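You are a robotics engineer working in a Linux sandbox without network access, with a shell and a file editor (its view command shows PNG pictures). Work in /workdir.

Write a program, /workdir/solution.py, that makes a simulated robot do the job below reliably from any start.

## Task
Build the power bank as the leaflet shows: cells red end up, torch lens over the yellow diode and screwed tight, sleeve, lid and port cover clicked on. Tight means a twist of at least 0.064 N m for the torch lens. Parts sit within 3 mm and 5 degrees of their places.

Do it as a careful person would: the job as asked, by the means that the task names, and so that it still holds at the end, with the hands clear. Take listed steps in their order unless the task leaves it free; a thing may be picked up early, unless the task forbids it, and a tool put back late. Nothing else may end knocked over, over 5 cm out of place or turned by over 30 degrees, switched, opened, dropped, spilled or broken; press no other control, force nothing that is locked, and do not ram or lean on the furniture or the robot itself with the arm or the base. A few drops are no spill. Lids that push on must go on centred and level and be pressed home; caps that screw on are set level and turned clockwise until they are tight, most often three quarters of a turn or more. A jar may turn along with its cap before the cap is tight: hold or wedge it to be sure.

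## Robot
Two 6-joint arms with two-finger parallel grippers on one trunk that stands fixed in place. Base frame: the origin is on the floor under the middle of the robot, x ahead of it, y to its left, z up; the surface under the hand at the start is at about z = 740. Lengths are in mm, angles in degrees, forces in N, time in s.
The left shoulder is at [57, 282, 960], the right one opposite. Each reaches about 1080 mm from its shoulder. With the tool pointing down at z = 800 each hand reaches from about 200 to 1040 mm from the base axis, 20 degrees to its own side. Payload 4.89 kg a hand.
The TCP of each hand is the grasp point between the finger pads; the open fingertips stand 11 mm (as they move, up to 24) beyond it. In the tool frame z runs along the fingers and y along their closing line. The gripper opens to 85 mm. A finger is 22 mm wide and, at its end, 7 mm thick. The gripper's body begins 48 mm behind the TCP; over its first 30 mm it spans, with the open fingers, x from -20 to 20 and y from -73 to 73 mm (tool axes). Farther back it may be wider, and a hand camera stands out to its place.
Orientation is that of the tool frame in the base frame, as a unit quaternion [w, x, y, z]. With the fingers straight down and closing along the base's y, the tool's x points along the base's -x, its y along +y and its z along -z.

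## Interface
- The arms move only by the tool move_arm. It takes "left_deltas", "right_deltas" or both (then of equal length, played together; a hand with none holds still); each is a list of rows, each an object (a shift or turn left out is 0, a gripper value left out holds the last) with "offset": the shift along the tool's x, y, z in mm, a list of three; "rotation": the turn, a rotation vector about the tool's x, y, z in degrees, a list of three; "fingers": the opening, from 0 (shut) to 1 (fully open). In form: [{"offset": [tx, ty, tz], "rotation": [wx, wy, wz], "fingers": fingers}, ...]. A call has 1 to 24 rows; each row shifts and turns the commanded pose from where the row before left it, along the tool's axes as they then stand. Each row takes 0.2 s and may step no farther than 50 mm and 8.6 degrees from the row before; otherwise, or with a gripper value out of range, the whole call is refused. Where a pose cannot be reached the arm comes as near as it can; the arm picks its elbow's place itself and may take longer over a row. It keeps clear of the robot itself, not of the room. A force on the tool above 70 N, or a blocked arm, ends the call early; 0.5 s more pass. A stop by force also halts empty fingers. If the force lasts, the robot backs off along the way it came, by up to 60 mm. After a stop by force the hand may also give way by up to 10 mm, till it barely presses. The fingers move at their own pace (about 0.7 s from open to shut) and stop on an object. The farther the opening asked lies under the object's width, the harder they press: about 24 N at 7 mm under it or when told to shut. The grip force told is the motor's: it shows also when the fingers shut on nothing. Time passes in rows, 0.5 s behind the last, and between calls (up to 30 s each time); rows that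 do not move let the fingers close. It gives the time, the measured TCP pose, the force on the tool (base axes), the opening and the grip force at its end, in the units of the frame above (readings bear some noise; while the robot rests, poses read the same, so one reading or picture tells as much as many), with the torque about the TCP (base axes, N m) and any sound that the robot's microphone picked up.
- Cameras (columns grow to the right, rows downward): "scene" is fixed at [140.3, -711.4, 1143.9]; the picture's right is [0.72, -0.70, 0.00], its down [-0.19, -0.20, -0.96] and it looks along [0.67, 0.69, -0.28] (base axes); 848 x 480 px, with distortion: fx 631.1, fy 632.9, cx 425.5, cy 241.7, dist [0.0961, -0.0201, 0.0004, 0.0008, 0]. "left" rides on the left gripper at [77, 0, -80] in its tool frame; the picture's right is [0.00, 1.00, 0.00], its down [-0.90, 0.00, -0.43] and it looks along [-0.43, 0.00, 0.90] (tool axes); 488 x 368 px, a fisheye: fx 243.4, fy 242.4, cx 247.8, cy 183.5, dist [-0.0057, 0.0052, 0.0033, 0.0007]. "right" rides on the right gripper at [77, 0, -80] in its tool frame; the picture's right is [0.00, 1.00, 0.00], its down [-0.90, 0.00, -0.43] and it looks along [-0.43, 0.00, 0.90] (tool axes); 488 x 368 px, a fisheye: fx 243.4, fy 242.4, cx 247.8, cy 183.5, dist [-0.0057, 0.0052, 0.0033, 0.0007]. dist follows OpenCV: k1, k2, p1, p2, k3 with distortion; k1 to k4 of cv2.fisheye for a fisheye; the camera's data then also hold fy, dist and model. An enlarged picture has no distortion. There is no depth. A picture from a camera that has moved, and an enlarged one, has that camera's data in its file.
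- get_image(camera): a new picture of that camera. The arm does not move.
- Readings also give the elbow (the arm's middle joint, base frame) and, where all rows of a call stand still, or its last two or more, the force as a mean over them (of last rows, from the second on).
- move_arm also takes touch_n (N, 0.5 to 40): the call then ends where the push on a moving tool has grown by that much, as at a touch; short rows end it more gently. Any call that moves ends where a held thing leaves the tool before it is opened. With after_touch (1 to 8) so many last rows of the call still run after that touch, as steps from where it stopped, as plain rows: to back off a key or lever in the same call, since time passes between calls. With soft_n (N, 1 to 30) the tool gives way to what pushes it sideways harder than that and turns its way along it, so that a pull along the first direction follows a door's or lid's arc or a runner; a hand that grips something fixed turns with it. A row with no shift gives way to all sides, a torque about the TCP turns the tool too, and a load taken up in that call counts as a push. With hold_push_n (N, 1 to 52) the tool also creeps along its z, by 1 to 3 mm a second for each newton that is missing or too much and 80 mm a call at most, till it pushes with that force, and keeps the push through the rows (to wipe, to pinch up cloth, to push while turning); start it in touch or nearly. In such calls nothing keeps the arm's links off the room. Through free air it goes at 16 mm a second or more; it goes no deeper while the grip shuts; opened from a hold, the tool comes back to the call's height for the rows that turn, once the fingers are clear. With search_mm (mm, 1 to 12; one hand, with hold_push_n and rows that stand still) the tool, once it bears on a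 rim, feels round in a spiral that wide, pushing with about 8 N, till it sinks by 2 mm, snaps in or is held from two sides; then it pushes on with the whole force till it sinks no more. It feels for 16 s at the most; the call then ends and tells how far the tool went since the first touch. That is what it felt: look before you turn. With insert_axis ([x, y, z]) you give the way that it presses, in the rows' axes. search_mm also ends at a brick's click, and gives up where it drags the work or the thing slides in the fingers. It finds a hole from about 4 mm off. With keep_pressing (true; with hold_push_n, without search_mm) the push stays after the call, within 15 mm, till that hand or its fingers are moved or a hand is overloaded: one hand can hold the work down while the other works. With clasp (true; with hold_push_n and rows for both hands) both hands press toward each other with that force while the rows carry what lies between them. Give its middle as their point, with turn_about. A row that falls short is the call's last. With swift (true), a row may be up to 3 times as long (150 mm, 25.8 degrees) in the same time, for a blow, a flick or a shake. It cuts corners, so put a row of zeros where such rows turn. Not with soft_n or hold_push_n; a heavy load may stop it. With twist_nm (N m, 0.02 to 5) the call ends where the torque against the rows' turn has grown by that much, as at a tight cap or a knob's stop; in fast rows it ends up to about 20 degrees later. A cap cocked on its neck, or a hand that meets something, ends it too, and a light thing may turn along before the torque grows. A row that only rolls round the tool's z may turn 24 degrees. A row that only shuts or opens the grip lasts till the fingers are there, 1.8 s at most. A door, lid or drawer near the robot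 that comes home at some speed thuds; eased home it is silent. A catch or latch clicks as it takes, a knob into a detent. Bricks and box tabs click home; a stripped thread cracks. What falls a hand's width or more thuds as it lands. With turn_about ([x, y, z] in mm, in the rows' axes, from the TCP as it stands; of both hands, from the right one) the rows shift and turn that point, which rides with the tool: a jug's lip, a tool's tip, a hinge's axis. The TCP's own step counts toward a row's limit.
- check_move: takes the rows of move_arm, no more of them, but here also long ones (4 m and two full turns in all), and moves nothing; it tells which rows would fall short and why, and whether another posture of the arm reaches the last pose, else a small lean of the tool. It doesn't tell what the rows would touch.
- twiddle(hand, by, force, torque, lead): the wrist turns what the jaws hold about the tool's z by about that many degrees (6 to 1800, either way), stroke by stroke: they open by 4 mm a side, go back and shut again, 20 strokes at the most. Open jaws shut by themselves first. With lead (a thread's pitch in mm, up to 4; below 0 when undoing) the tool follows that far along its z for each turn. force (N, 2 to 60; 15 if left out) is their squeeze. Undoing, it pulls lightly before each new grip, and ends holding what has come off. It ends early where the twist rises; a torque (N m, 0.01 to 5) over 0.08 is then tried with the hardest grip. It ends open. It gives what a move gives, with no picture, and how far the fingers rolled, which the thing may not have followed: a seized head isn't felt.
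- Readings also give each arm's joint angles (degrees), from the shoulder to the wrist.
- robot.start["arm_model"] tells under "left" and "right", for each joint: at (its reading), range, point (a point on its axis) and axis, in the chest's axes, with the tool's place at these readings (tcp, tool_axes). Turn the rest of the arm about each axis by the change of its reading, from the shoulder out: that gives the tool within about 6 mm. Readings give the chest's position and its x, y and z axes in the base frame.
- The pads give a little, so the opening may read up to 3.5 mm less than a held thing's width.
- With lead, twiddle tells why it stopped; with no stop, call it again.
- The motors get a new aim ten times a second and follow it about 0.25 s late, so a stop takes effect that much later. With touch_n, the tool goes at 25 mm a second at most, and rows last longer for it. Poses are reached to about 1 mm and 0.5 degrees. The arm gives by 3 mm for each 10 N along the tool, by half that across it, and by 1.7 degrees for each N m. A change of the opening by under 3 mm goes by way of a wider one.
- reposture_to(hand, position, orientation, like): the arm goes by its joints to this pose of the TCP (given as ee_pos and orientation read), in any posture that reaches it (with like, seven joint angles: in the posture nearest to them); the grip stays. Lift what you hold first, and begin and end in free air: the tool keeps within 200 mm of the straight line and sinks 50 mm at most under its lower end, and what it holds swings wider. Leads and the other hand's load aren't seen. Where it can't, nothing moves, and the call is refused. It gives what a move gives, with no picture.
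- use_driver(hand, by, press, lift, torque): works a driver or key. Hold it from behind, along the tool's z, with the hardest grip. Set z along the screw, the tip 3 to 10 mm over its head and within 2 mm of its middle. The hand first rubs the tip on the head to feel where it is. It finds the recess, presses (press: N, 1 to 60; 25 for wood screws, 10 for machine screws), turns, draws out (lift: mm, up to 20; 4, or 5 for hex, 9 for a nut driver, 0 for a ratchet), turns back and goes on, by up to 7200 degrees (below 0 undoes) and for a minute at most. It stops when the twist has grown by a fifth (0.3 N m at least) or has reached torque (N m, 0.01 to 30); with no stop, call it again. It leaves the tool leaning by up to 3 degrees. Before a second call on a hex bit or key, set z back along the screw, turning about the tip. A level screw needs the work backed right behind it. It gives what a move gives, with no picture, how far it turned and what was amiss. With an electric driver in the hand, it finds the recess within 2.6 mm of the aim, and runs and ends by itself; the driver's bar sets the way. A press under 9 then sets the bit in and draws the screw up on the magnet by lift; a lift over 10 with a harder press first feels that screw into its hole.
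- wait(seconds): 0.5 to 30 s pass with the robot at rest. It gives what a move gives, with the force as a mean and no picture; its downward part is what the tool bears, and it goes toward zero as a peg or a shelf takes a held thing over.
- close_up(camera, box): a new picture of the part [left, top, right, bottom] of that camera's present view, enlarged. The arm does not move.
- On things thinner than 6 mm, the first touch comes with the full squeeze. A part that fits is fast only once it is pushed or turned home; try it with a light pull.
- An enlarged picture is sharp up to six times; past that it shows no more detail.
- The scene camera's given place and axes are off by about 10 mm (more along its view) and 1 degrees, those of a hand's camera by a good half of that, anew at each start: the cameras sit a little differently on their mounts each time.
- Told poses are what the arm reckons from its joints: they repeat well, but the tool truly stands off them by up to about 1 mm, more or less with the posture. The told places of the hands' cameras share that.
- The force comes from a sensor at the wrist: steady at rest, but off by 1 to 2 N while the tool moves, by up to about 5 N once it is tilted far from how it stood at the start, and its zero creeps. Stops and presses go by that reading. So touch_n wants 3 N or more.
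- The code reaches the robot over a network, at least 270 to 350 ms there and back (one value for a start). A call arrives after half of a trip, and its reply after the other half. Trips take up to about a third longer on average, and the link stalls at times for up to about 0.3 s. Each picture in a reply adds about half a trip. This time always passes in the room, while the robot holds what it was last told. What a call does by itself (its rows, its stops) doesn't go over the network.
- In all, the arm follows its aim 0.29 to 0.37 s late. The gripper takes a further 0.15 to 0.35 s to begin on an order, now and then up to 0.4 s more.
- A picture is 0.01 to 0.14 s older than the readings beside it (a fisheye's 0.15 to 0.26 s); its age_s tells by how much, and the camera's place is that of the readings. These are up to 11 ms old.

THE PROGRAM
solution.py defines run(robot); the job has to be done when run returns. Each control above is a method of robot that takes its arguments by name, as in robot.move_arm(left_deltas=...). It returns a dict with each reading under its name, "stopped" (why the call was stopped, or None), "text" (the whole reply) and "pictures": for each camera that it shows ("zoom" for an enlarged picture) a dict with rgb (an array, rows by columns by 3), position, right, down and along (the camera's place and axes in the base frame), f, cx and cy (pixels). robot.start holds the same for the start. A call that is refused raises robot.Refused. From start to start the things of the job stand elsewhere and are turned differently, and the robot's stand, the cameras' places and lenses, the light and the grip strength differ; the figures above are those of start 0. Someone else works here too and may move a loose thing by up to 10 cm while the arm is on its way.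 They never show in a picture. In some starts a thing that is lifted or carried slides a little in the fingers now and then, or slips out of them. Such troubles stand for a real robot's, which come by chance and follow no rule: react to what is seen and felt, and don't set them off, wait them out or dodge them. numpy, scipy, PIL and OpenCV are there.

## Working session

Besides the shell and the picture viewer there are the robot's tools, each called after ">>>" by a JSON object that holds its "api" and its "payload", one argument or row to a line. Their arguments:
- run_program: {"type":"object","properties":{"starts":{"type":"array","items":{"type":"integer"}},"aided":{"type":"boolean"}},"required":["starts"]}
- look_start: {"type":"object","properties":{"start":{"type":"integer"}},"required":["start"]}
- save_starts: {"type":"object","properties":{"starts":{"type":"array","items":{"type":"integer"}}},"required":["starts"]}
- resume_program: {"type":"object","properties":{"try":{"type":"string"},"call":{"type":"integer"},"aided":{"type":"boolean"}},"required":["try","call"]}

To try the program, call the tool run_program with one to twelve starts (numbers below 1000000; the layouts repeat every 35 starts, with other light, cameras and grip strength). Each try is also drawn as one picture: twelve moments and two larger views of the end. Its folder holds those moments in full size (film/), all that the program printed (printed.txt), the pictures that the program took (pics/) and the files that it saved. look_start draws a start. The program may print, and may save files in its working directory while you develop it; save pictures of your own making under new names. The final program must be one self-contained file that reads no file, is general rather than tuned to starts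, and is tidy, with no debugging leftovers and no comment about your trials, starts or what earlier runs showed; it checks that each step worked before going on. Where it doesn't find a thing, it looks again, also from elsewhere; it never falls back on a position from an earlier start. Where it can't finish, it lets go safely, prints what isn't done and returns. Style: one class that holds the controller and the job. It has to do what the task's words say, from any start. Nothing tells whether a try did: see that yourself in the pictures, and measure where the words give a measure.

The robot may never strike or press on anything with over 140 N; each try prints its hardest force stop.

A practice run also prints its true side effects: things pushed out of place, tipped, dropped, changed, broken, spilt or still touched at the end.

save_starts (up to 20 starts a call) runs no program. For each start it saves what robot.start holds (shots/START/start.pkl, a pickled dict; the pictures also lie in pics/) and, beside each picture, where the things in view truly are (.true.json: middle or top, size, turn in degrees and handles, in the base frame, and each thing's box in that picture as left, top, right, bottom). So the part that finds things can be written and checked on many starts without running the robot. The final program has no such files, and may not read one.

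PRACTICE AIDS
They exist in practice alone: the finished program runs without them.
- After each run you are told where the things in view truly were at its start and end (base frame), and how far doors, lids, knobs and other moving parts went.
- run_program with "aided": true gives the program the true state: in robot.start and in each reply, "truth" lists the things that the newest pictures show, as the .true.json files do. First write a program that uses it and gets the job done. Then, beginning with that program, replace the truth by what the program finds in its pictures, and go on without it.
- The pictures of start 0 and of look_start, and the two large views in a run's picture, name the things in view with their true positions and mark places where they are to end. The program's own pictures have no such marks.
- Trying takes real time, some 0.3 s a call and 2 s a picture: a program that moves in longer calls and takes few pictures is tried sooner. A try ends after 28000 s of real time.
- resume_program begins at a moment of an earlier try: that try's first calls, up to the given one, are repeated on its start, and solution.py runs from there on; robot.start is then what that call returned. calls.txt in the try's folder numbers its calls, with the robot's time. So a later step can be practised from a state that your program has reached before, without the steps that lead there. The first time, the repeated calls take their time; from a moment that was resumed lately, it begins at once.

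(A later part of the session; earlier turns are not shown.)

```bash
cd /workdir; sed -n 1,360p src/f_class.py
```

```text
class PowerBankBuilder:
    """Moves the arms, keeps track of the parts and builds the power bank.

    InterruptedError ends one attempt at a step; RuntimeError ends the job.
    """

    def __init__(self, robot):
        self.robot, self.reading = robot, robot.start
        self.arms = [self.make_arm(name, side) for name, side in (("right", -1), ("left", 1))]
        self.bench = rigid(z=TABLE_HEIGHT + MAT.thickness)
        self.fixtures = NOTHING
        self.parts, self.sounds, self.failed_grips = [], [], []
        self.jig = self.stack = self.stack_view = self.last_seen = None
        self.steps_done = 0

    def make_arm(self, name, side):
        picture = self.reading["pictures"][name]
        arm = Record(name=name, side=side, mount=np.eye(4), load=None, tare=np.zeros(3), lens=picture,
                     base=np.add(self.reading["chest position"], self.reading["arm_model"][name]["point"][0]))
        arm.aim = self.tool_pose(arm)
        arm.camera = inv(arm.aim) @ frame(picture["position"], np.array([picture[k] for k in ("right", "down", "along")]).T)
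        arm.home = rigid(*(arm.base + (400, -20 * side, 60))) @ FINGERS_DOWN
        return arm

    # Readings and motion

    def call(self, control, **arguments):
        try:
            self.reading = getattr(self.robot, control)(**arguments)
        except self.robot.Refused as refusal:
            raise InterruptedError(f"{control} was refused ({refusal})") from refusal
        self.sounds.append(str(self.reading.get("heard", "")))

    def latched(self, since):
        """Whether the last sound of a catch since that call was its taking."""
        return re.findall("snap|pop", " ".join(self.sounds[since:]))[-1:] == ["snap"]

    def tool_pose(self, arm):
        w, x, y, z = self.reading[f"{arm.name}_orientation"]
        return frame(self.reading[f"{arm.name}_ee_pos"], Rotation.from_quat([x, y, z, w]).as_matrix())

    def opening(self, arm):
        return self.reading[f"{arm.name}_grip_width"]

    def force(self, arm):
        return self.reading[f"{arm.name}_wrist_force"] - arm.tare

    def twist(self, arm):
        return self.reading[f"{arm.name}_ft_torque"][2]

    def move(self, arm, route, step=45.0, rest=1, **options):
        """Follows a route and rests at its end; tells whether nothing stopped the hand."""
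        rows, reached = rows_through(arm.aim, route, step)
        rows += [{"offset": [0, 0, 0]}] * rest
        track = np.array([arm.aim, *reached])
        for first in range(0, len(rows), 24):
            self.call("move_arm", **{f"{arm.name}_deltas": rows[first:first + 24]}, **options)
            stopped = self.reading["stopped"] or any("out of reach" in key for key in self.reading)
            if stopped:
                break
        actual = self.tool_pose(arm)
        if not stopped:
            arm.aim = track[-1]
            if options or rest < 3 and abs(self.force(arm)[2]) < 3:
                error = np.r_[0.3 * (inv(arm.aim) @ actual)[:3, 3], 0.2 * turn_between(arm.aim, actual)]
                arm.aim = arm.aim @ nudge(error)
        elif "as was asked" in self.reading["text"]:
            row = np.argmin(norm((track[1:, :3, 3] + track[:-1, :3, 3]) / 2 - actual[:3, 3], axis=1))
            way = unit(track[row + 1, :3, 3] - track[row, :3, 3])
            arm.aim = shifted(track[row + 1], way * (way @ (actual[:3, 3] - track[row + 1, :3, 3])))
        else:
            arm.aim = actual
        self.check_load(arm)
        return not stopped

    def grip(self, arm, opening):
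        self.call("move_arm", **{f"{arm.name}_deltas": [{"fingers": min(opening / 85, 1.0)}]})

    def check_load(self, arm):
        part = arm.load
        if part and self.opening(arm) < part.width - 3:
            part.pose, arm.load = shifted(part.pose, (self.tool_pose(arm)[:3, 3] - part.pose[:3, 3]) / 2), None
            self.lose(part, "left the fingers")

    def things(self, without=None):
        """The solids of what stands on the bench."""
        held = [arm.load for arm in self.arms] + [without]
        return np.vstack([self.fixtures] + [posed(part.pose, part.kind.solids) for part in self.parts
                                            if not any(part is other for other in held)])

    def obstacles(self, without=None):
        return np.vstack([posed(self.bench, FLOOR), self.things(without)])

    def moving_solids(self, arm, opening=None):
        openings = [self.opening(arm), opening or self.opening(arm)]
        hand = hand_solids(max(openings), min(openings))
        return np.vstack([hand, posed(arm.load.hold, arm.load.kind.solids)]) if arm.load else hand

    def aloft(self, arm, pose, moving):
        """The pose, raised until the moving solids are at cruising height and clear of everything."""
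        obstacles = self.obstacles()
        pose = shifted(pose, UP * max(0, self.bench[2, 3] + CRUISE_HEIGHT - lowest(posed(pose, moving))))
        for _ in range(80):
            if clearance(posed(within_reach(arm, pose), moving), obstacles) > 12:
                break
            pose = shifted(pose, 4 * UP)
        return within_reach(arm, pose)

    def travel(self, arm, pose, opening=None):
        """Rises, sets the fingers and goes over everything to a pose, or to the nearest free one above it."""
        for other in self.arms:
            if other is not arm and pose is not arm.home and norm(other.aim[:3, 3] - other.home[:3, 3]) > 30:
                self.travel(other, other.home)
        moving = self.moving_solids(arm, opening)
        way_up = column(arm, arm.aim, self.aloft(arm, arm.aim, moving)[2, 3] - arm.aim[2, 3])[-2::-1]
        fingers = [opening] if opening and abs(opening - self.opening(arm)) > 2 else []
        crossing = [self.aloft(arm, passed, moving) for passed in between(arm, way_up[-1], self.aloft(arm, pose, moving))]
        order = np.arange(len(crossing))
        heights = np.array([passed[2, 3] for passed in crossing])
        rises = (heights - 15 * np.maximum(abs(order[:, None] - order) - 1, 0)).max(1) - heights
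        ramps = [within_reach(arm, shifted(passed, rise * UP)) for passed, rise in zip(crossing, rises)]
        if not self.move(arm, way_up + fingers + ramps + crossing[-1:]):
            raise InterruptedError(f"the {arm.name} arm was stopped on its way")

    def lower(self, arm, pose, step=5.0, touch=5.0, near=2.0):
        """Feels its way down to a pose; tells whether it came that near before it bore on something."""
        for _ in range(8):
            if self.move(arm, column(arm, pose, max(arm.aim[2, 3] - pose[2, 3], 0)), step, rest=0, touch_n=touch):
                return True
            touched = self.tool_pose(arm)[2, 3]
            if touched < pose[2, 3] + near:
                return True
            self.move(arm, [shifted(arm.aim, -2.5 * UP)], rest=2)
            if touched - self.tool_pose(arm)[2, 3] < 1.2:
                break
        self.ease(arm, 2)
        return False

    def ease(self, arm, pull=0.0):
        """Takes the push off the tool, or pulls it up by some millimetres."""
        self.move(arm, [shifted(arm.aim, UP * (self.tool_pose(arm)[2, 3] - arm.aim[2, 3] + pull))], step=2, rest=3)

    # Looking

    def look(self, arm, point, radius):
        """A close-up of the room within a radius of a point."""
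        tool, lens = self.tool_pose(arm), arm.lens
        ray = carried(inv(tool @ arm.camera), point)
        middle = (lens["cx"], lens["cy"]) + lens["f"] * np.arccos(unit(ray)[2]) * unit(ray[:2])
        size, half = np.array(lens["rgb"].shape[1::-1]), max(lens["f"] * np.arctan(radius / norm(ray)), 32)
        middle = np.clip(middle, half / 2, size - half / 2)
        box = np.r_[np.maximum(middle - half, 0), np.minimum(middle + half, size)]
        picture = self.robot.close_up(camera=arm.name, box=[int(edge) for edge in box])["pictures"]["zoom"]
        view = make_view(picture, arm.mount, posed(tool, np.vstack([finger_solids(self.opening(arm)), PALM])))
        view.arm, view.tool = arm, tool
        return view

    def visit(self, arm, point, distance, radius, turn=0.0, tilt=-5.0, ahead=20.0):
        """Brings the camera to that distance from a point, which it sees that far ahead of the tool's axis."""
        axes = rigid(yaw=heading(point - arm.base) + turn) @ FINGERS_DOWN @ rigid(pitch=tilt)
        sight = distance * rigid(pitch=-ahead)[:3, 2]
        self.travel(arm, shifted(axes, point - carried(axes, arm.camera[:3, 3] + sight)), 85)
        return self.look(arm, point, radius)

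    def nearest_arm(self, point):
        return min(self.arms, key=lambda arm: norm(point - arm.base))

    def ground(self, point):
        x, y, _ = carried(inv(self.bench), point)
        on_mat = MAT.xs[0] < x < MAT.xs[1] and MAT.ys[0] < y < MAT.ys[1]
        return self.bench[2, 3] - (0 if on_mat else MAT.thickness)

    def settle(self, view, kind, model, pose, others):
        """Fits a loose part; one that is about level on the table, the mat or its strips is put there exactly."""
        small = not kind.period or size_of(kind) < 30
        lean, spin = 0.1 if small else 5, 1 if kind.period else 0.001
        pose = fit_model([view], model, pose, [10, 10, 1, 0.1, 0.1, 10 * spin], others, reaches=(5, 4)).pose
        fit = fit_model([view], model, pose, [10, 10, 2 if small else 6, lean, lean, 10 * spin], others)
        top, ground = carried(fit.pose, kind.height * UP), self.ground(fit.pose[:3, 3])
        level = min([ground, ground + 8] if kind.height < 3 else [ground], key=lambda z: abs(z - fit.pose[2, 3]))
        if abs(level - fit.pose[2, 3]) > (12 if small else 5) or slant(fit.pose[:3, 2]) > 7:
            return fit
        sight = view.camera[:3, 3] - top
        x, y, _ = top + sight * (level + kind.height - top[2]) / sight[2]
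        resting = fit_model([view], model, rigid(x, y, level, heading(fit.pose[:3, 0])),
                            [3, 3, 0.1 if small else 0.5, 0.05, 0.05, 3 * spin], others, reaches=(1.5, 1, 0.7))
        return resting if resting.score > fit.score - (0.2 if small else 0.1) else fit

    def detect(self, view, kind, guess, radius, others, count=3):
        """Loose parts of a kind that a picture shows near the guess, the surest first."""
        fits = [self.settle(view, kind, model, pose, others) for model in kind.looks
                for pose in propose(view, model, guess, radius, np.arange(0, kind.period or 1, 4), count)]
        return sorted((fit for fit in fits if fit.score > GOOD_SCORE), key=merit, reverse=True)

    def measure(self, view, kind, guess, spread, others, radius=6, least=0.4):
        """The pose of a part that is known to be near the guess, or None if the picture does not show it there."""
        spread = np.multiply(spread, [1, 1, 1, 1, 1, 1 if kind.period else 0.001])
        fits = [fit_model([view], model, pose, spread, others, least=least) for model in kind.looks
                for pose in [guess, *propose(view, model, guess, radius, (-4, 0, 4) if kind.period else (0,), 1)]]
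        best = max(fits, key=merit)
        return best.pose if best.score > GOOD_SCORE else None

    def find_jig(self):
        arm, kind = self.arms[0], KINDS["jig"]
        for x, y in itertools.product((880, 760, 1000), (-40, 130, -210)):
            guess = rigid(x, y, self.bench[2, 3])
            view = self.visit(arm, guess[:3, 3], 380, 200)
            for fit in self.detect(view, kind, guess, 160, NOTHING):
                self.jig = Record(kind=kind, pose=fit.pose, fitted=True)
                self.parts.append(self.jig)
                return
        raise RuntimeError("the jig was not found")

    def calibrate(self, arm):
        """Finds how the camera really sits on the hand from several views of the jig."""
        jig, model = self.jig, self.jig.kind.looks[0]
        sides = ((0, 0, 25), (45, 15, 38), (80, -12, 15), (20, -25, 5), (-45, 15, 38), (-80, -12, 15), (-20, -25, 5))
        views = [self.visit(arm, jig.pose[:3, 3], 210, 90, *side) for side in sides]
        sightings = []
        for view in views:
            sight = unit(jig.pose[:3, 3] - view.camera[:3, 3])
            for depth in (0, 8, -8):
                pose = self.measure(view, jig.kind, shifted(jig.pose, depth * sight), [10, 10, 10, 2, 2, 3], NOTHING, 30)
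                if pose is not None:
                    sightings.append((view, pose))
                    break
        if len(sightings) < 4:
            raise RuntimeError(f"the {arm.name} camera does not see the jig")
        corners = np.array([(x, y, 0) for x in (-65, 65) for y in (-33, 33)])
        start = rigid(*jig.pose[:2, 3], self.bench[2, 3], heading(jig.pose[:3, 0]))

        def mismatch(change):
            true = carried(start @ nudge(change[:6]), corners)
            gaps = [carried(view.camera @ nudge(change[6:]) @ inv(view.camera) @ pose, corners) - true for view, pose in sightings]
            return np.r_[np.ravel(gaps), change / (20, 20, 0.3, 0.01, 0.01, 5, 8, 8, 8, 1, 1, 1)]

        change = least_squares(mismatch, np.zeros(12)).x
        for view in views:
            view.camera = view.camera @ nudge(change[6:])
        fit = fit_model(views, model, start @ nudge(change[:6]), [5, 5, 0.3, 0.05, 0.05, 2], NOTHING,
                        [5, 5, 5, 1, 1, 1], reaches=(3, 2, 1.5, 1, 1, 0.7, 0.7, 0.7))
        if fit.score < GOOD_SCORE:
            raise RuntimeError(f"the {arm.name} camera could not be calibrated")
        arm.mount = arm.mount @ nudge(change[6:]) @ fit.mount
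        self.bench = rigid(*fit.pose[:2, 3], self.bench[2, 3], heading(fit.pose[:3, 0]) % 180 - 90)
        self.stack = jig.pose = self.bench @ rigid(yaw=-90)
        self.fixtures = posed(self.bench, np.vstack([STANDS, FURNITURE]))

    # Finding the parts

    def missing(self, name):
        return sum(step.name == name for step in STEPS) - sum(part.kind.name == name for part in self.parts)

    def loose(self, kind):
        return [part for part in self.parts if part.kind is kind and not part.fitted]

    def forget(self, part):
        self.parts = [other for other in self.parts if other is not part]

    def add_sightings(self, views):
        """Takes up those of the missing parts that the views show, the large ones first."""
        for kind in sorted((KINDS[name] for name in GRIPS if self.missing(name)), key=size_of, reverse=True):
            others = self.obstacles()
            fits = [fit for view in views
                    for fit in self.detect(view, kind, view.middle, 160, others, 14 if kind.name == "cell" else 3)]
            for fit in sorted(fits, key=merit, reverse=True):
                taken = np.vstack([posed(self.bench, np.vstack([FLOOR, FURNITURE]))] + [posed(p.pose, p.kind.solids) for p in self.parts])
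                if self.missing(kind.name) and clearance(posed(fit.pose, kind.solids), taken) > -0.8 * min(kind.height, 6):
                    self.parts.append(Record(kind=kind, pose=fit.pose, model=None, fitted=False))

    def overlook(self, x, y, turn):
        """A wide view of the bench around a point."""
        middle = self.bench @ rigid(x, y)
        view = self.visit(self.nearest_arm(middle[:3, 3]), middle[:3, 3], 330, 165, turn)
        view.middle = middle
        return view

    def survey(self):
        for spots in SURVEYS:
            if any(self.missing(name) for name in GRIPS):
                self.add_sightings([self.overlook(*spot) for spot in spots])

    def levelled(self, kind, pose):
        """The pose at rest on the ground, if a part is that near to it. Round parts get their x turned down."""
        if not kind.period and 30 < slant(pose[:3, 2]) < 170:
            pose = pose @ rigid(yaw=heading(-pose[2, :3]))
        turn = max(UPRIGHT + ON_END + ON_SIDE + UPSIDE_DOWN, key=lambda turn: turn[2, :3] @ pose[2, :3])
        middle, tilt = middle_of(kind, pose), np.radians(slant(turn[2, :3], pose[2, :3]))
        level = rigid(*middle[:2], self.ground(middle), heading((pose @ inv(turn))[:3, 0])) @ resting(kind, turn)
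        return level if np.hypot(norm(middle_of(kind, level) - middle), size_of(kind) * tilt) < 3 else pose

    def likeliest(self, part, fits, count, play):
        """The best fits that differ from each other and in which a part rests on something, within that play."""
        kind, others, chosen = part.kind, self.things(part), []
        for fit in sorted(fits, key=lambda fit: -fit.merit):
            solids, middle = posed(fit.pose, kind.solids), middle_of(kind, fit.pose)
            gap = clearance(solids, others)
            rests = gap > -7 and abs(min(gap, clearance(solids, posed(self.bench, FLOOR)))) < play
            new = all(norm(middle - middle_of(kind, other.pose)) > 6 or slant(fit.pose[:3, 2], other.pose[:3, 2]) > 15
                      for other in chosen)
            if len(chosen) < count and rests and new:
                chosen.append(fit)
        return chosen

    def examine(self, views, part):
        """How a part, lying any way up near where it was thought to be, best fits several pictures at once."""
        kind, others, middle = part.kind, self.things(part), middle_of(part.kind, part.pose)
        ground = rigid(*middle[:2], max(self.ground(middle), lowest(posed(part.pose, kind.solids)) - 12))
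        starts = self.likeliest(part, [fit for view in views for fit in glimpses(view, kind, [ground], 25, others)], 16, 20)
        fits = [fit_freely(views, kind, start.model, start.pose, others, (8, 6, 4, 3, 2, 1.5, 1, 1)) for start in starts]
        fits += [fit_freely(views, kind, model, pose, others, (4, 3, 2, 1.5, 1, 1))
                 for model in kind.models for pose in (part.pose, part.pose @ rigid(yaw=180))]
        fit = next(iter(self.likeliest(part, fits, 1, 6)), None)
        if fit and not kind.period and 80 < slant(fit.pose[:3, 2]) < 100:
            fit.score = score_if_rocking(views, fit, others)
        return fit

    def inspect(self, arm, part):
        """Looks from several sides how a part lies; tells whether it is about where it was thought to be."""
        middle, radius = middle_of(part.kind, part.pose), max(size_of(part.kind) + 30, 60)
        sides = ((-100, 0, 10), (-50, -5, 20), (0, -5, 20), (50, -5, 20), (100, 0, 10))
        fit = self.examine([self.visit(arm, middle, 220, radius, *side) for side in sides], part)
        if not fit or fit.score < FAIR_SCORE:
            return False
        part.pose, part.model = self.levelled(part.kind, fit.pose), fit.model
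        return True

    def search(self, kind, spots):
        """Looks over spots of the bench for a missing part, and closely at whatever resembles it."""
        part, inspected = Record(kind=kind, fitted=False), []
        for spot in spots:
            view = self.overlook(*spot)
            fits = glimpses(view, kind, [shifted(view.middle, height * UP) for height in (0, 25, 70)], 160, self.things())
            for fit in self.likeliest(part, fits, 2, 20):
                part.pose, middle = fit.pose, middle_of(kind, fit.pose)
                if fit.score > FAINT_SCORE and all(norm(middle - other) > 15 for other in inspected):
                    inspected.append(middle)
                    if self.inspect(self.nearest_arm(middle), part):
                        self.parts.append(part)
                        return

    def retrieve(self, kind):
        """Looks for a part that was just lost; when no other one is left, all over the bench."""
        if self.last_seen is not None and self.missing(kind.name):
            x, y, _ = carried(inv(self.bench), self.last_seen)
            self.search(kind, [(x, y, turn) for turn in (0, 60, -60)])
        self.last_seen = None
        if not self.loose(kind):
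            self.search(kind, SEARCH + FAR_SEARCH)
        if not self.loose(kind):
            raise RuntimeError(f"the {kind.name} was not found")

    # Planning

    def easiest(self, arm, tools, solids, obstacles, like, rise, spare):
        """The cost and the pose of that tool pose to which the arm comes down most easily.

        Its last way, so high, has to be straight, with that much stretch to spare.
        """
        ranked, best = [], (np.inf, None)
```

```bash
cd /workdir; sed -n 360,710p src/f_class.py
```

```text
        ranked, best = [], (np.inf, None)
        for tool in downward(tools):
            joints = posture(arm, tool)
            slack = min(joints.slack, posture(arm, shifted(tool, rise * UP)).slack)
            if slack >= spare and abs(joints.roll) < 168 and joints.height > -60:
                rolling = abs(joints.roll) + (0 if like is None else abs(joints.roll - posture(arm, like).roll))
                failures = sum(norm(tool[:3, 3] - failed[:3, 3]) < 10 and abs(tool[:3, 1] @ failed[:3, 1]) > 0.94
                               for failed in self.failed_grips)
                ranked.append((rolling / 60 + max(15 - slack, 0) / 5 + norm(tool[:3, 3] - arm.base) / 100 + 8 * failures, tool))
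        for cost, tool in sorted(ranked, key=lambda entry: entry[0]):
            if cost < best[0]:
                way = np.vstack([posed(pose, solids) for pose in column(arm, tool, 75)])
                gap = clearance(way, obstacles, 8)
                cost += 3 * max(3 - gap, 0) + (8 - gap) / 3 if gap > 0.2 else np.inf
                best = (cost, tool) if cost < best[0] else best
        return best

    def way_to_pick(self, arm, part, grasp, poses, like=None, spare=2):
        solids = hand_solids(grasp.opening, grasp.width)
        return self.easiest(arm, poses @ grasp.tool, solids, self.obstacles(part), like, 20, spare)

    def way_to_place(self, arm, part, grasp, places, fitting, spare=2):
        rise = 5 + fitting * max(step.lead for step in STEPS if step.name == part.kind.name)
        fingers = NOTHING if fitting else posed(rigid(z=-3.5), finger_solids(grasp.width + 14, grasp.width))
        return self.easiest(arm, placing_tools(places, grasp.hold), np.vstack([HAND_BODY, fingers]),
                            self.obstacles(part), arm.aim, rise, spare)

    def plan(self, part, places, fitting):
        """The handiest arm and grasp to bring a part to one of the places, or None."""
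        best, poses = Record(cost=np.inf), same_poses(part.kind, part.pose)
        if not part.kind.period and 30 < slant(part.pose[:3, 2]) < 150:
            poses = [part.pose @ rigid(yaw=yaw) for yaw in ((0, 180) if slant(part.pose[:3, 2]) < 60 else (0,))]
        suitable = [grasp for grasp in grasps(part, fitting) if len(placing_tools(places, grasp.hold))]
        for grasp, arm in itertools.product(suitable, self.arms):
            cost = grasp.cost + 2 * (not self.stack_view or self.stack_view.arm is not arm)
            if (cost + 12 < best.cost and self.way_to_pick(arm, part, grasp, poses, None, 4)[1] is not None
                    and clearance(hand_solids(grasp.width + 2, grasp.width + 2), posed(grasp.hold, part.kind.solids)) > 0):
                place_cost, place = self.way_to_place(arm, part, grasp, places, fitting, 6)
                if cost + place_cost + 6 < best.cost:
                    pick_cost, pick = self.way_to_pick(arm, part, grasp, poses, place, 4)
                    if cost + place_cost + pick_cost < best.cost:
                        best = Record(cost=cost + place_cost + pick_cost, part=part, arm=arm, grasp=grasp, pick=pick, place=place)
        return best if best.cost < np.inf else None

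    def places_aside(self, kind):
        """Lists of places on the table with room for the fingers; those in which the part ends nearer to upright first."""
        others = np.vstack([posed(part.pose, part.kind.solids) for part in self.parts])
        spots = [self.bench @ rigid(x, y, -MAT.thickness) for x, y in PUT_DOWN_SPOTS]
        spots = [spot for spot in spots if clearance(posed(spot, post(2 * size_of(kind) + 30, 0, 80)), others) > 0]
        ways = [UPRIGHT, LEANING if kind.height < 20 else [], ON_RIDGE if kind.name == "port cover" else ON_END, ON_SIDE + UPSIDE_DOWN]
        return [np.array([spot @ rigid(yaw=yaw) @ resting(kind, turn) for turn in turns for spot in spots[:3] for yaw in range(0, 360, 30)])
                for turns in ways if turns and spots]

    # Handling

    def glance(self, arm, part):
        """Tells whether one picture shows the part where it was thought to be, and corrects its pose."""
        kind = part.kind
        view = self.look(arm, middle_of(kind, part.pose), size_of(kind) + 18)
        if part.model:
            fit = fit_model([view], part.model, part.pose, [0.5] * 6, self.things(part), reaches=(2, 1.5, 1, 1))
            pose = self.levelled(kind, fit.pose) if fit.score > FAIR_SCORE else None
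        else:
            pose = next((fit.pose for fit in self.detect(view, kind, part.pose, 12, self.obstacles(part), 2)), None)
        if pose is not None:
            part.pose = pose
        return pose is not None

    def pick(self, plan):
        """Looks at the part once more and takes it."""
        arm, part, grasp = plan.arm, plan.part, plan.grasp
        self.travel(arm, plan.pick, grasp.opening)
        in_sight = self.glance(arm, part)
        if not in_sight and not self.inspect(arm, part):
            self.lose(part, "was not where it had been seen")
        part.pose = nearest(same_poses(part.kind, part.pose), plan.pick @ inv(grasp.tool))
        _, tool = self.way_to_pick(arm, part, grasp, [part.pose])
        if tool is None:
            raise InterruptedError(f"the {part.kind.name} needs another grasp")
        if not in_sight:
            self.travel(arm, tool, grasp.opening)
        self.failed_grips.append(tool)
        if not self.lower(arm, tool):
            self.lose(part, "could not be reached")
        if grasp.scrapes:
            self.lower(arm, shifted(tool, -5 * UP), 1, 3, near=10)
        self.grip(arm, 0)
        if abs(self.opening(arm) - grasp.width) > 3:
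            self.let_go(arm, max(grasp.opening, self.opening(arm) + 8))
            self.lose(part, "was not caught")
        self.failed_grips.pop()
        arm.load, part.hold, part.width, part.model = part, grasp.hold, grasp.width, None

    def lose(self, part, reason):
        self.forget(part)
        self.last_seen = part.pose[:3, 3]
        raise InterruptedError(f"the {part.kind.name} {reason}")

    def let_go(self, arm, opening):
        if arm.load:
            arm.load.pose, arm.load = self.tool_pose(arm) @ arm.load.hold, None
        self.move(arm, [opening, *column(arm, arm.aim, 30)[:1]], step=10, rest=0)

    def measure_hold(self, arm):
        """Looks how the part lies in the fingers; tells whether it could be seen."""
        part, tool = arm.load, self.tool_pose(arm)
        guess, others = tool @ part.hold, self.obstacles()
        view = self.look(arm, carried(guess, part.kind.height / 2 * UP), size_of(part.kind) + 12)
        spread = [3, 0.5, 1, 0.5, 3, 1] if size_of(part.kind) > 30 else [3, 0.5, 0.3, 0.3, 0.3, 1]
        pose = self.measure(view, part.kind, guess, spread, others, 10, 0.2)
        if pose is not None:
            part.hold = inv(tool) @ pose
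        return pose is not None

    def put_aside(self, arm):
        """Puts the held part on a free place of the table, as near to upright as the hand can turn it."""
        part = arm.load
        tools = (self.way_to_place(arm, part, part, places, False)[1] for places in self.places_aside(part.kind))
        tool = next((tool for tool in tools if tool is not None), None)
        if tool is None:
            raise RuntimeError(f"there is no room to put the {part.kind.name} down")
        place = tool @ part.hold
        self.travel(arm, tool)
        self.lower(arm, shifted(tool, 10 * UP))
        self.lower(arm, shifted(tool, -8 * UP), 1.5, 3, near=30)
        self.let_go(arm, part.width + 14)
        part.pose = place
        if slant(place[:3, 2]) > 1 and not self.inspect(arm, part):
            self.lose(part, "did not stay where it was put")

    def sight_stack(self, step, plan):
        """Measures the part that the next one goes on, with the hand turned as it will be for fitting it."""
        arm, kind, view = plan.arm, step.on, self.stack_view
        guess = self.stack @ rigid(z=LEVELS[kind.name])
        top = carried(guess, kind.height * UP)
        fresh = view and view.arm is arm and norm(turn_between(view.tool, plan.place)) < 45
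        for turn in (None, 40, -40):
            if turn:
                view = self.visit(arm, top, 190, 85, turn)
            elif not fresh:
                self.travel(arm, shifted(plan.place, 60 * UP), 85)
                view = self.stack_view = self.look(arm, top, 85)
            pose = self.measure(view, kind, guess, [2, 2, 0.7, 0.3, 0.3, 1], grown(self.obstacles(), -1), 4)
            if pose is not None:
                self.stack = rigid(*pose[:2, 3], self.bench[2, 3], heading(pose[:3, 0]))
                return
        self.stack_view, self.last_seen = None, top
        raise InterruptedError(f"the {kind.name} was not seen in its place")

    def insert(self, arm, step, place):
        """Slides the held part into its place, feeling around where it catches."""
        part = arm.load
        if not self.measure_hold(arm):
            raise InterruptedError(f"the {step.name} was not seen in the fingers")
        _, tool = self.way_to_place(arm, part, part, [place], True)
        if tool is None:
            raise InterruptedError(f"the {step.name} lies badly in the fingers")
        tips = lowest(posed(tool, finger_solids(self.opening(arm))))
        tool = shifted(tool, UP * max(place[2, 3] + step.ledge - tips, 0))
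        entry = shifted(tool, UP * (step.lead + 3))
        self.move(arm, column(arm, entry, max(arm.aim[2, 3] - entry[2, 3], 0)), step=15, rest=3)
        arm.tare = arm.tare + self.force(arm)
        beyond = 0 if step.falls else 3
        play = 2 + (THREAD_LENGTH if step.screws else 3 if step.clicks else 0)
        for x, y in FEELING:
            if self.lower(arm, shifted(tool, (x, y, -beyond)), 3 if step.lead > 20 else 2, 3, beyond + play):
                return
        raise InterruptedError(f"the {step.name} did not go in")

    def click_home(self, arm, step, since):
        """Presses until the catch takes, giving way sideways, and tries it with a light pull."""
        for _ in range(20):
            force = self.force(arm)
            if self.latched(since) and force[2] > 2 or force[2] > step.clicks:
                break
            self.move(arm, [shifted(arm.aim, (0.1 * force[0], 0.1 * force[1], -1.5))], rest=3)
        holds = self.latched(since)
        if step.pull:
            self.ease(arm)
            resting = arm.aim
            self.ease(arm, step.pull)
            holds = self.force(arm)[2] < -3
            self.move(arm, [resting], step=2, rest=2)
        if not holds:
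            raise InterruptedError(f"the {step.name} did not click")

    def screw_on(self, arm):
        """Runs the lens down its thread and tightens it to the measured twist."""
        part = arm.load
        part.pose, arm.load = self.tool_pose(arm) @ part.hold, None
        for _ in range(5):
            self.call("twiddle", hand=arm.name, by=500, torque=0.08, lead=THREAD_PITCH, force=8)
            if self.reading["stopped"]:
                break
        arm.aim = self.tool_pose(arm)
        self.move(arm, [arm.aim @ rigid(yaw=-60 - posture(arm, arm.aim).roll)], rest=6)
        slack = self.twist(arm)
        self.grip(arm, part.width - 5.5)
        twists = []
        for _ in range(30):
            self.move(arm, [arm.aim @ rigid(yaw=3)], rest=5)
            twists.append(self.twist(arm) - slack)
            if min(twists[-2:]) > LENS_TORQUE:
                return
        self.let_go(arm, 40)
        raise InterruptedError("the torch lens did not get tight")

    def confirm(self, arm, part, place):
        """Looks whether the part sits in its place."""
        kind, top = part.kind, carried(self.stack, (place[2, 3] - self.stack[2, 3] + part.kind.height) * UP)
        self.travel(arm, shifted(arm.aim, 35 * UP), 85)
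        view = self.stack_view = self.look(arm, top, 85)
        for turn in (40, -40, None):
            pose = self.measure(view, kind, place, [2, 2, 2, 2, 2, 2] if kind.period else [2, 2, 0.5, 0.1, 0.1, 1], grown(self.obstacles(part), -1))
            if pose is not None and sits(kind, pose, place):
                part.pose = pose
                return
            if turn:
                view = self.visit(arm, top, 190, 85, turn)
        self.lose(part, "was not seen to sit right")

    # The job

    def fasten(self, arm, step, since):
        """Clicks or screws the held part on where its step says so, and lets go of it."""
        width = arm.load.width
        if step.clicks:
            self.click_home(arm, step, since)
        if step.screws:
            self.screw_on(arm)
        self.let_go(arm, width + 12)

    def fit(self, step, plan):
        arm, part = plan.arm, plan.part
        self.sight_stack(step, plan)
        self.pick(plan)
        place = nearest(same_poses(part.kind, self.stack @ step.offset), plan.place @ part.hold)
        self.travel(arm, place @ inv(part.hold))
        since, self.stack_view = len(self.sounds), None
        self.insert(arm, step, place)
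        self.fasten(arm, step, since)
        part.pose = place
        self.confirm(arm, part, place)
        part.fitted = True

    def adopt(self, step, part, places):
        """Finishes a step whose part has turned out to be in its place already."""
        self.stack_view = None
        if step.clicks or step.screws:
            plan = self.plan(part, places, True)
            if not plan:
                raise RuntimeError(f"the {step.name} cannot be gripped in its place")
            self.pick(plan)
            self.fasten(plan.arm, step, len(self.sounds))
        part.fitted = True

    def plan_aside(self, parts):
        plans = (self.plan(part, places, False) for places in self.places_aside(parts[0].kind) for part in parts)
        return next(filter(None, plans), None)

    def plan_rearranging(self, parts):
        """A plan that brings one of the parts to where it can be taken better, or else takes a neighbour away."""
        plan = self.plan_aside(parts)
        around = sorted((clearance(posed(part.pose, part.kind.solids), posed(other.pose, other.kind.solids), 90), number)
                        for part in parts for number, other in enumerate(self.parts)
                        if not other.fitted and other.kind is not part.kind)
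        for gap, number in around:
            if not plan and gap < 90:
                plan = self.plan_aside([self.parts[number]])
        if not plan:
            raise RuntimeError(f"the {parts[0].kind.name} cannot be gripped where it lies")
        return plan

    def attempt(self, step):
        """Fits the step's part, or else makes it easier to fit; tells whether the step is done."""
        kind = KINDS[step.name]
        places = same_poses(kind, self.stack @ step.offset)
        loose = sorted(self.loose(kind), key=lambda part: norm(part.pose[:3, 3] - self.stack[:3, 3]))
        on_stack = [part for part in loose if clearance(posed(part.pose, kind.solids), posed(self.stack, OVER_THE_JIG)) < 0]
        for part in on_stack:
            if sits(kind, part.pose, places[0], 5 if step.clicks or step.screws else 2.7):
                self.adopt(step, part, places)
                return True
        handy = [part for part in loose if not on_stack and (kind.period or slant(part.pose[:3, 2]) < 8)]
        plan = next(filter(None, (self.plan(part, places, True) for part in handy)), None)
        if plan:
            self.fit(step, plan)
            return True
        plan = self.plan_rearranging(on_stack or loose)
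        self.pick(plan)
        self.put_aside(plan.arm)
        return False

    def empty_hands(self):
        for arm in self.arms:
            if arm.load:
                self.put_aside(arm)

    def carry_out(self, step):
        self.failed_grips = []
        for _ in range(ATTEMPTS):
            try:
                self.empty_hands()
                self.retrieve(KINDS[step.name])
                if self.attempt(step):
                    return
            except InterruptedError as trouble:
                print(f"Trying again: {trouble}.")
        raise RuntimeError(f"the {step.name} could not be fitted")

    def prepare(self):
        for arm in self.arms:
            self.travel(arm, arm.home)
        self.find_jig()
        for arm in self.arms:
            self.calibrate(arm)
        self.survey()

    def withdraw(self):
        """Puts down what the hands hold and takes them clear of the bench."""
        for _ in range(3):
            try:
                self.empty_hands()
                for arm in self.arms:
                    self.travel(arm, arm.home)
                return
            except (RuntimeError, InterruptedError) as trouble:
                print(f"While withdrawing: {trouble}.")

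    def build(self):
        try:
            if self.stack is None:
                self.prepare()
            for step in STEPS[self.steps_done:]:
                self.carry_out(step)
                self.steps_done += 1
            print("The power bank is built.")
        except (RuntimeError, InterruptedError) as trouble:
            print(f"Stopped: {trouble}. Not done: {', '.join(step.name for step in STEPS[self.steps_done:])}.")
        self.withdraw()


def run(robot):
    PowerBankBuilder(robot).build()
```

```bash
cd /workdir; cat dev/wrap.py dev/mode_drops.py dev/mode_flip.py dev/mode_flat.py dev/ed.py dev/wrapper_solution.py; cat dev/tp.py
```

```text
"""dev wrapper: logs calls, views, fits and states"""
import sys,pickle,time,traceback,os,importlib,copy
sys.path.insert(0,'/workdir/dev')
import numpy as np, cv2
import core
from core import *
np.set_printoptions(suppress=True,linewidth=200,precision=2)
def desc(T): return 'None' if T is None else f"{T[:3,3]} yaw {heading(T[:3,0]):.1f} tilt {slant(T[:3,2]):.1f}"
NAMES={'cell':'battery cell','deep holder':'deep cell','shallow holder':'shallow cell','sleeve':'case sleeve','lid':'top lid','jig':'bottom s'}
class Spy:
    def __init__(s,robot,n=0):
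        s.r=robot; s.start=robot.start; s.Refused=robot.Refused; s.n=n; s.pics=0; s.log=open('log.txt','w',buffering=1); s.owner=None; s.t0=time.time(); s.truth=None; s.sabotage=lambda part:False; s.rng=np.random.default_rng()
    def __getattr__(s,name):
        f=getattr(s.r,name)
        def g(**kw):
            who='>'.join([fr.name for fr in traceback.extract_stack()[:-1] if fr.filename.endswith('core.py') and fr.name not in('call','run','build','carry_out','attempt','move','<listcomp>')][-3:])
            arm=name=='move_arm' and [a for a in s.owner.arms if a.name+'_deltas' in kw][0]
            if arm and arm.load and who.endswith('travel') and s.sabotage(arm.load):
                rows=kw[arm.name+'_deltas']; k=min(len(rows)-1,int(s.rng.choice([1,2,2,3,3,4,5,7])))
                rows=[dict(x) for x in rows[:k+3]]; rows[k]['fingers']=min(1,(arm.load.width+8)/85)
                f(**{arm.name+'_deltas':rows}); s.n+=1; print('    DROPPED',arm.load.kind.name,'row',k,file=s.log); print('(test drop',arm.load.kind.name,k,')')
                r=dict(f(**{arm.name+'_deltas':[{'fingers':0}]})); r['stopped']='test drop'; s.n+=1
            else:
                r=f(**kw); s.n+=1
            if name=='close_up':
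                z=dict(r['pictures']['zoom']); h=kw['camera']; z['jpg']=cv2.imencode('.png',z.pop('rgb'))[1]; z.update(hand=h,who=who,call=s.n,truth=r.get('truth')); s.truth=r.get('truth')
                b=s.owner; arm=[a for a in b.arms if a.name==h][0]; z.update(tool=b.tool_pose(arm),w=b.opening(arm),mount=arm.mount.copy())
                pickle.dump(z,open('shots.stream','ab')); print(f'{s.n} pic#{s.pics} {h} {who}',file=s.log); s.pics+=1
            else:
                h=kw.get('hand') or ('left' if 'left_deltas' in kw else 'right')
                ex={k:v for k,v in r.items() if not k.startswith(('left_','right_','chest','stopped in')) and 'joints allow' not in k and k not in ('time','stopped','text','pictures','truth')}
                st=r['stopped'] or ''; st='TOUCH' if 'as was asked' in st and 'hand on' not in st else st
                print(f"{s.n} t{r['time']:.0f}/{time.time()-s.t0:.0f} {h[0]} {who} n{len(kw.get(h+'_deltas',[]))} at {r[h+'_ee_pos']} F {r[h+'_wrist_force']} Tz {r[h+'_ft_torque'][2]} w {r[h+'_grip_width']}",st,ex or '',file=s.log)
            return r
        return g
class Dev(core.PowerBankBuilder):
    def say(s,*a): print('   ',*a,file=s.robot.log)
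    def look(s,*a):
        v=super().look(*a); v.n=s.robot.pics-1; v.truth=s.robot.truth; return v
    def true_of(s,view,kind,pose):
        T=getattr(view,'truth',None) or []; T=T if isinstance(T,list) else T.get('things',[])
        c=carried(pose,kind.height/2*UP); T=[t for t in T if NAMES.get(kind.name,kind.name) in t['name']]
        if not T: return ''
        t=min(T,key=lambda t:norm(c-t['centre'])); return f"| mid {c.round(1)} true {t['centre']} {t['yaw']} {t['tilt']}"
    def measure(s,view,kind,guess,spread,others,*a,**k):
        r=super().measure(view,kind,guess,spread,others,*a,**k)
        pickle.dump(('measure',view.n,kind.name,guess,spread,others,a,r),open('fits.stream','ab'))
        s.say('measure',kind.name,desc(r),'' if r is None else f"d {(inv(guess)@r)[:3,3]} {turn_between(guess,r)} sc {LAST.get(id(r),0):.2f}",s.true_of(view,kind,guess if r is None else r)); return r
    def detect(s,view,kind,guess,radius,others,*a):
        r=super().detect(view,kind,guess,radius,others,*a)
        pickle.dump(('detect',view.n,kind.name,guess,radius,others,a,[f.pose for f in r]),open('fits.stream','ab'))
        if radius<100: s.say('detect',kind.name,[f'{desc(f.pose)} sc {f.score:.2f}' for f in r[:1]],s.true_of(view,kind,r[0].pose if r else guess))
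        return r
    def inspect(s,arm,part):
        before=part.pose; t=time.process_time(); others=s.things(part); r=super().inspect(arm,part); f=LASTFIT[0]
        pickle.dump((s.robot.pics-5,part.kind.name,before,s.bench,[(p.kind.name,p.pose) for p in s.parts if p is not part],part.pose if r else None),open('inspects.stream','ab'))
        s.say('INSPECT',part.kind.name,'pics',s.robot.pics-5,'from',middle_of(part.kind,before),'->',r,f and f"{desc(f.pose)} sc {f.score:.2f} vis {f.visible:.2f} {f.model.tilts}",r and desc(part.pose),s.true_of(Record(truth=s.robot.truth),part.kind,part.pose),f'{time.process_time()-t:.0f}s'); return r
    def examine(s,views,part):
        LASTFIT[0]=super().examine(views,part); return LASTFIT[0]
    def likeliest(s,part,fits,count,play):
        r=super().likeliest(part,fits,count,play)
        if count==2: s.say('candidates',[f"{middle_of(part.kind,f.pose).round()} tilt {slant(f.pose[:3,2]):.0f} sc {f.score:.2f}" for f in r])
        return r
    def glance(s,arm,part):
        before=part.pose; r=super().glance(arm,part)
        if part.model or not r: s.say('glance',r,'moved',middle_of(part.kind,part.pose)-middle_of(part.kind,before),turn_between(before,part.pose),'sc',round(LAST['score'],2),s.true_of(Record(truth=s.robot.truth),part.kind,part.pose))
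        return r
    def search(s,kind,spots):
        pickle.dump((s.robot.pics,kind.name,spots,s.bench,[(p.kind.name,p.pose) for p in s.parts]),open('searches.stream','ab')); s.say('SEARCH',kind.name,len(spots),np.round(spots[0])); super().search(kind,spots); s.say('SEARCH END missing',s.missing(kind.name))
    def add_sightings(s,views):
        n=len(s.parts); super().add_sightings(views)
        for p in s.parts[n:]: s.say('found',p.kind.name,desc(p.pose))
    def plan(s,part,*a):
        t=time.process_time(); p=super().plan(part,*a)
        s.say('plan','fit' if a[1] else f'aside{slant(a[0][0][:3,2]):.0f}',part.kind.name,desc(part.pose),f'{time.process_time()-t:.1f}s',p and f"{p.arm.name} cost {p.cost:.1f} grasp {p.grasp.tool[:3,3]} tilt {slant(-p.grasp.tool[:3,2]):.0f} open {p.grasp.opening} rolls {posture(p.arm,p.pick).roll:.0f} {posture(p.arm,p.place).roll:.0f}"); return p
    def lower(s,arm,pose,*a,**k):
        r=super().lower(arm,pose,*a,**k); t=s.tool_pose(arm); s.say('lowered',r,'off',t[:3,3]-pose[:3,3],turn_between(pose,t),f'slack {posture(arm,pose).slack:.0f}'); return r
    def calibrate(s,arm):
        super().calibrate(arm); s.say('mount',arm.name,arm.mount[:3,3],turn_between(np.eye(4),arm.mount),'bench',desc(s.bench))
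    def save(s):
        os.makedirs('states',exist_ok=True); pickle.dump({k:v for k,v in vars(s).items() if k not in('robot',)},open(f'states/{s.robot.n}.pkl','wb'))
    def carry_out(s,step):
        s.save(); s.say(f'===== STEP {s.steps_done} {step.name} at call {s.robot.n} real {time.time()-s.robot.t0:.0f}'); super().carry_out(step)
    def attempt(s,step):
        s.save(); s.say('attempt at call',s.robot.n)
        try: return super().attempt(step)
        except (InterruptedError,RuntimeError) as e: s.say('TROUBLE',e); raise
LAST={}
_fit=core.fit_model
def fit_logged(*a,**k):
    r=_fit(*a,**k); LAST[id(r.pose)]=LAST['score']=r.score; return r
core.fit_model=fit_logged
LASTFIT=[None]
def make(robot,state=None):
    if state is None:
        spy=Spy(robot); b=Dev(spy)
    else:
        spy=Spy(robot,int(os.path.basename(state)[:-4])); b=Dev.__new__(Dev); vars(b).update(pickle.load(open(state,'rb'))); b.robot=spy
        for p in b.parts: 
            p.kind=KINDS[p.kind.name]
    spy.owner=b; return b,spy
def main(robot):
    state=None
    if 'right' not in (robot.start.get('pictures') or {}): state=open('/workdir/dev/resume.txt').read().strip()
    b,spy=make(robot,state)
    try:
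        mode=open('/workdir/dev/mode.py').read(); env=dict(globals(),b=b,spy=spy); exec(mode,env)
    except Exception: traceback.print_exc(file=sys.stdout); traceback.print_exc(file=spy.log)
    print('calls',spy.n,'pics',spy.pics,'real s',round(time.time()-spy.t0),'cpu',round(time.process_time()))
def sab(part):
    key=b.steps_done; n=done.get(key,0); p=P.get(part.kind.name,P['other'])
    hit=spy.rng.random()<(p[n] if n<len(p) else 0); done[key]=n+1 if hit else 9
    return hit
done={}; spy.sabotage=sab
b.build()
b.prepare()
def turn_to(part,turns):
    spots=[b.bench@rigid(x,y,-8) for x,y in PUT_DOWN_SPOTS]; others=np.vstack([posed(p.pose,p.kind.solids) for p in b.parts])
    spots=[s for s in spots if clearance(posed(s,post(2*size_of(part.kind)+30,0,80)),others)>0][:3]
    places=np.array([s@rigid(yaw=y)@resting(part.kind,t) for t in turns for s in spots for y in range(0,360,30)])
    plan=b.plan(part,places,False)
    if not plan: b.say('NOPLAN'); return False
    b.pick(plan)
    b.places_aside=lambda k:[places]
    try: b.put_aside(plan.arm)
    finally: del b.places_aside
    return True
for name in ORDER:
    part=b.loose(KINDS[name])[0]
    try:
        b.say('#### FLIP',name)
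        turn_to(part,ON_END)
        if name=='sleeve': turn_to(part,ON_SIDE)
        elif slant(part.pose[:3,2])<160: turn_to(part,UPSIDE_DOWN) or turn_to(part,[rigid(pitch=160),rigid(pitch=-160)])
        b.say('#### RECOVER',name)
        b.forget(part); b.last_seen=part.pose[:3,3]+(30,30,0)
        for i in range(6):
            try:
                b.empty_hands()
                if b.last_seen is not None:
                    x,y,_=carried(inv(b.bench),b.last_seen); b.last_seen=None; b.search(part.kind,[(x,y,t) for t in (0,60,-60)])
                    if b.missing(name): print(name,'not found'); break
                    part=b.parts[-1]
                if slant(part.pose[:3,2])<8: b.say('UPRIGHT AGAIN'); print(name,'upright after',i); break
                plan=b.plan_rearranging([part]); b.pick(plan); b.put_aside(plan.arm)
            except InterruptedError as e: b.say('TROUBLE',e); print(e)
    except (InterruptedError,RuntimeError) as e: b.say('TROUBLE',e); print(name,'setup:',e); b.empty_hands()
b.withdraw()
b.prepare()
_g=core.grasps
for name in NAMES_:
    part=b.loose(KINDS[name])[0]
    plan=b.plan(part,same_poses(part.kind,b.stack@rigid(z=73)),True); b.pick(plan); arm=plan.arm
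    if PLACE:
        b.places_aside=lambda k:[np.array([b.bench@rigid(*PLACE[name],yaw=y) for y in range(0,360,30)])]
    b.put_aside(arm); W=plan.grasp.width
    if ARM is not None: arm=b.arms[ARM]
    for tilt,shift,spare in VARIANTS:
        gs=[g for g in _g(part,False) if g.scrapes and abs(g.tool[2,1])<.01 and abs(g.opening-W-spare)<.1
            and abs(np.degrees(np.arcsin(-g.tool[2,0]))-tilt)<1 and abs(abs(carried(g.tool,finger_length(W)*UP)[0])-shift)<1]
        best=min(((*b.way_to_pick(arm,part,g,same_poses(part.kind,part.pose)),i) for i,g in enumerate(gs)),key=lambda e:e[0])
        if best[1] is None: print(name,tilt,shift,spare,'no way'); continue
        b.say('#### VARIANT',tilt,shift,spare)
        try: b.pick(Record(arm=arm,part=part,grasp=gs[best[2]],pick=best[1]))
        except InterruptedError as e: print(name,tilt,shift,spare,e); b.parts.append(part); b.failed_grips=[]; continue
        keep=arm.aim; w=b.opening(arm); h=part.hold
        try:
            b.move(arm,[shifted(keep,60*UP),shifted(keep,(-60,0,60)),shifted(keep,(0,0,60))],step=45,rest=2); seen=b.measure_hold(arm)
            print(name,tilt,shift,spare,'caught',w,b.opening(arm),seen,(inv(h)@part.hold)[:3,3],turn_between(h,part.hold))
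            b.move(arm,[shifted(keep,2*UP)],step=15,rest=2); b.let_go(arm,W+16)
        except InterruptedError as e:
            print(name,tilt,shift,spare,'LOST',e); b.search(part.kind,[(*carried(inv(b.bench),b.last_seen)[:2],0)]); part=b.parts[-1]
b.withdraw()
def sub(f,*pairs):
    f='/workdir/src/'+f; s=open(f).read()
    for a,b in zip(pairs[::2],pairs[1::2]):
        assert a in s,(f,a)
        s=s.replace(a,b)
    open(f,'w').write(s)
def redef(f,name,text):
    import re
    f='/workdir/src/'+f; s=open(f).read()
    m=re.search(r'^( *)def '+name+r'\(',s,re.M); ind=m.group(1)
    e=re.compile(r'^\n*'+r' {0,%d}[^ \n)\]]'%len(ind),re.M).search(s,s.index('\n',m.start())+1)
    end=e.start() if e else len(s)
    open(f,'w').write(s[:m.start()]+text.strip('\n')+'\n'+s[end:] if text.strip() else s[:m.start()]+s[end:].lstrip('\n'))
import sys; sys.path.insert(0,'/workdir/dev')
import wrap
def run(robot):
    wrap.main(robot)
"""planner on toppled parts: tp.py seed count name turn"""
from lay import *
def upto(b,name,keep=0):
    for step in STEPS:
        loose=b.loose(KINDS[step.name])
        if step.name==name and len(loose)<=keep+1: return step,loose[0]
        if loose: p=loose[0]; p.pose=b.stack@step.offset; p.fitted=True
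def chain(b,step,part):
    kind=part.kind; out=[]
    for i in range(7):
        if (kind.period or slant(part.pose[:3,2])<8) and b.plan(part,same_poses(kind,b.stack@step.offset),True): return out+['fit']
        try: p=b.plan_rearranging([part])
        except RuntimeError: return out+['FAIL']
        if p.part is not part: p.part.pose=p.place@p.grasp.hold; out.append('move '+p.part.kind.name); continue
        part.pose=p.place@p.grasp.hold; t=slant(part.pose[:3,2]); out.append(f"w{p.grasp.width:.0f}c{p.cost:.0f}>{t:.0f}")
        if 10<t<60: part.pose=rigid(*part.pose[:2,3],740)
        if kind.name=='port cover' and 80<t<100: part.pose=rigid(*part.pose[:2,3],740)@resting(kind,rigid(pitch=117))
        part.pose=b.levelled(kind,part.pose)
    return out+['LOOP']
if __name__=='__main__':
    rng=np.random.default_rng(int(sys.argv[1])); name=sys.argv[3]; kind=KINDS[name]; turn=nudge([0,0,0,*eval(sys.argv[4])]); keep=int(sys.argv[5]) if sys.argv[5:] else 0
    for n in range(int(sys.argv[2])):
        s=int(rng.integers(35)); b=layout(s); r=upto(b,name,keep)
        if not r: continue
        step,part=r; home=carried(inv(b.bench),part.pose[:3,3])
        while True:
            x,y=(rng.uniform(*eval(os.environ.get('XS','-250,150'))),rng.uniform(-150,380)) if name=='cell' else home[:2]*rng.uniform(.5,1)+rng.normal(0,25,2)
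            p=b.bench@rigid(x,y); p[2,3]=b.ground(p[:3,3]); pose=p@rigid(yaw=rng.uniform(0,360))@resting(kind,turn)
            if clearance(posed(pose,kind.solids),b.obstacles(part))>-0.01: break
        part.pose=b.levelled(kind,pose); t=time.time(); c=chain(b,step,part)
        print(s,f'{x:.0f} {y:.0f} world {pose[0,3]:.0f} dir {heading(pose[:3,2 if abs(pose[2,2])<.5 else 0]):.0f} gap {clearance(posed(pose,kind.solids),b.things(part)):.0f}',*c,f'{time.time()-t:.0f}s',flush=True)
```

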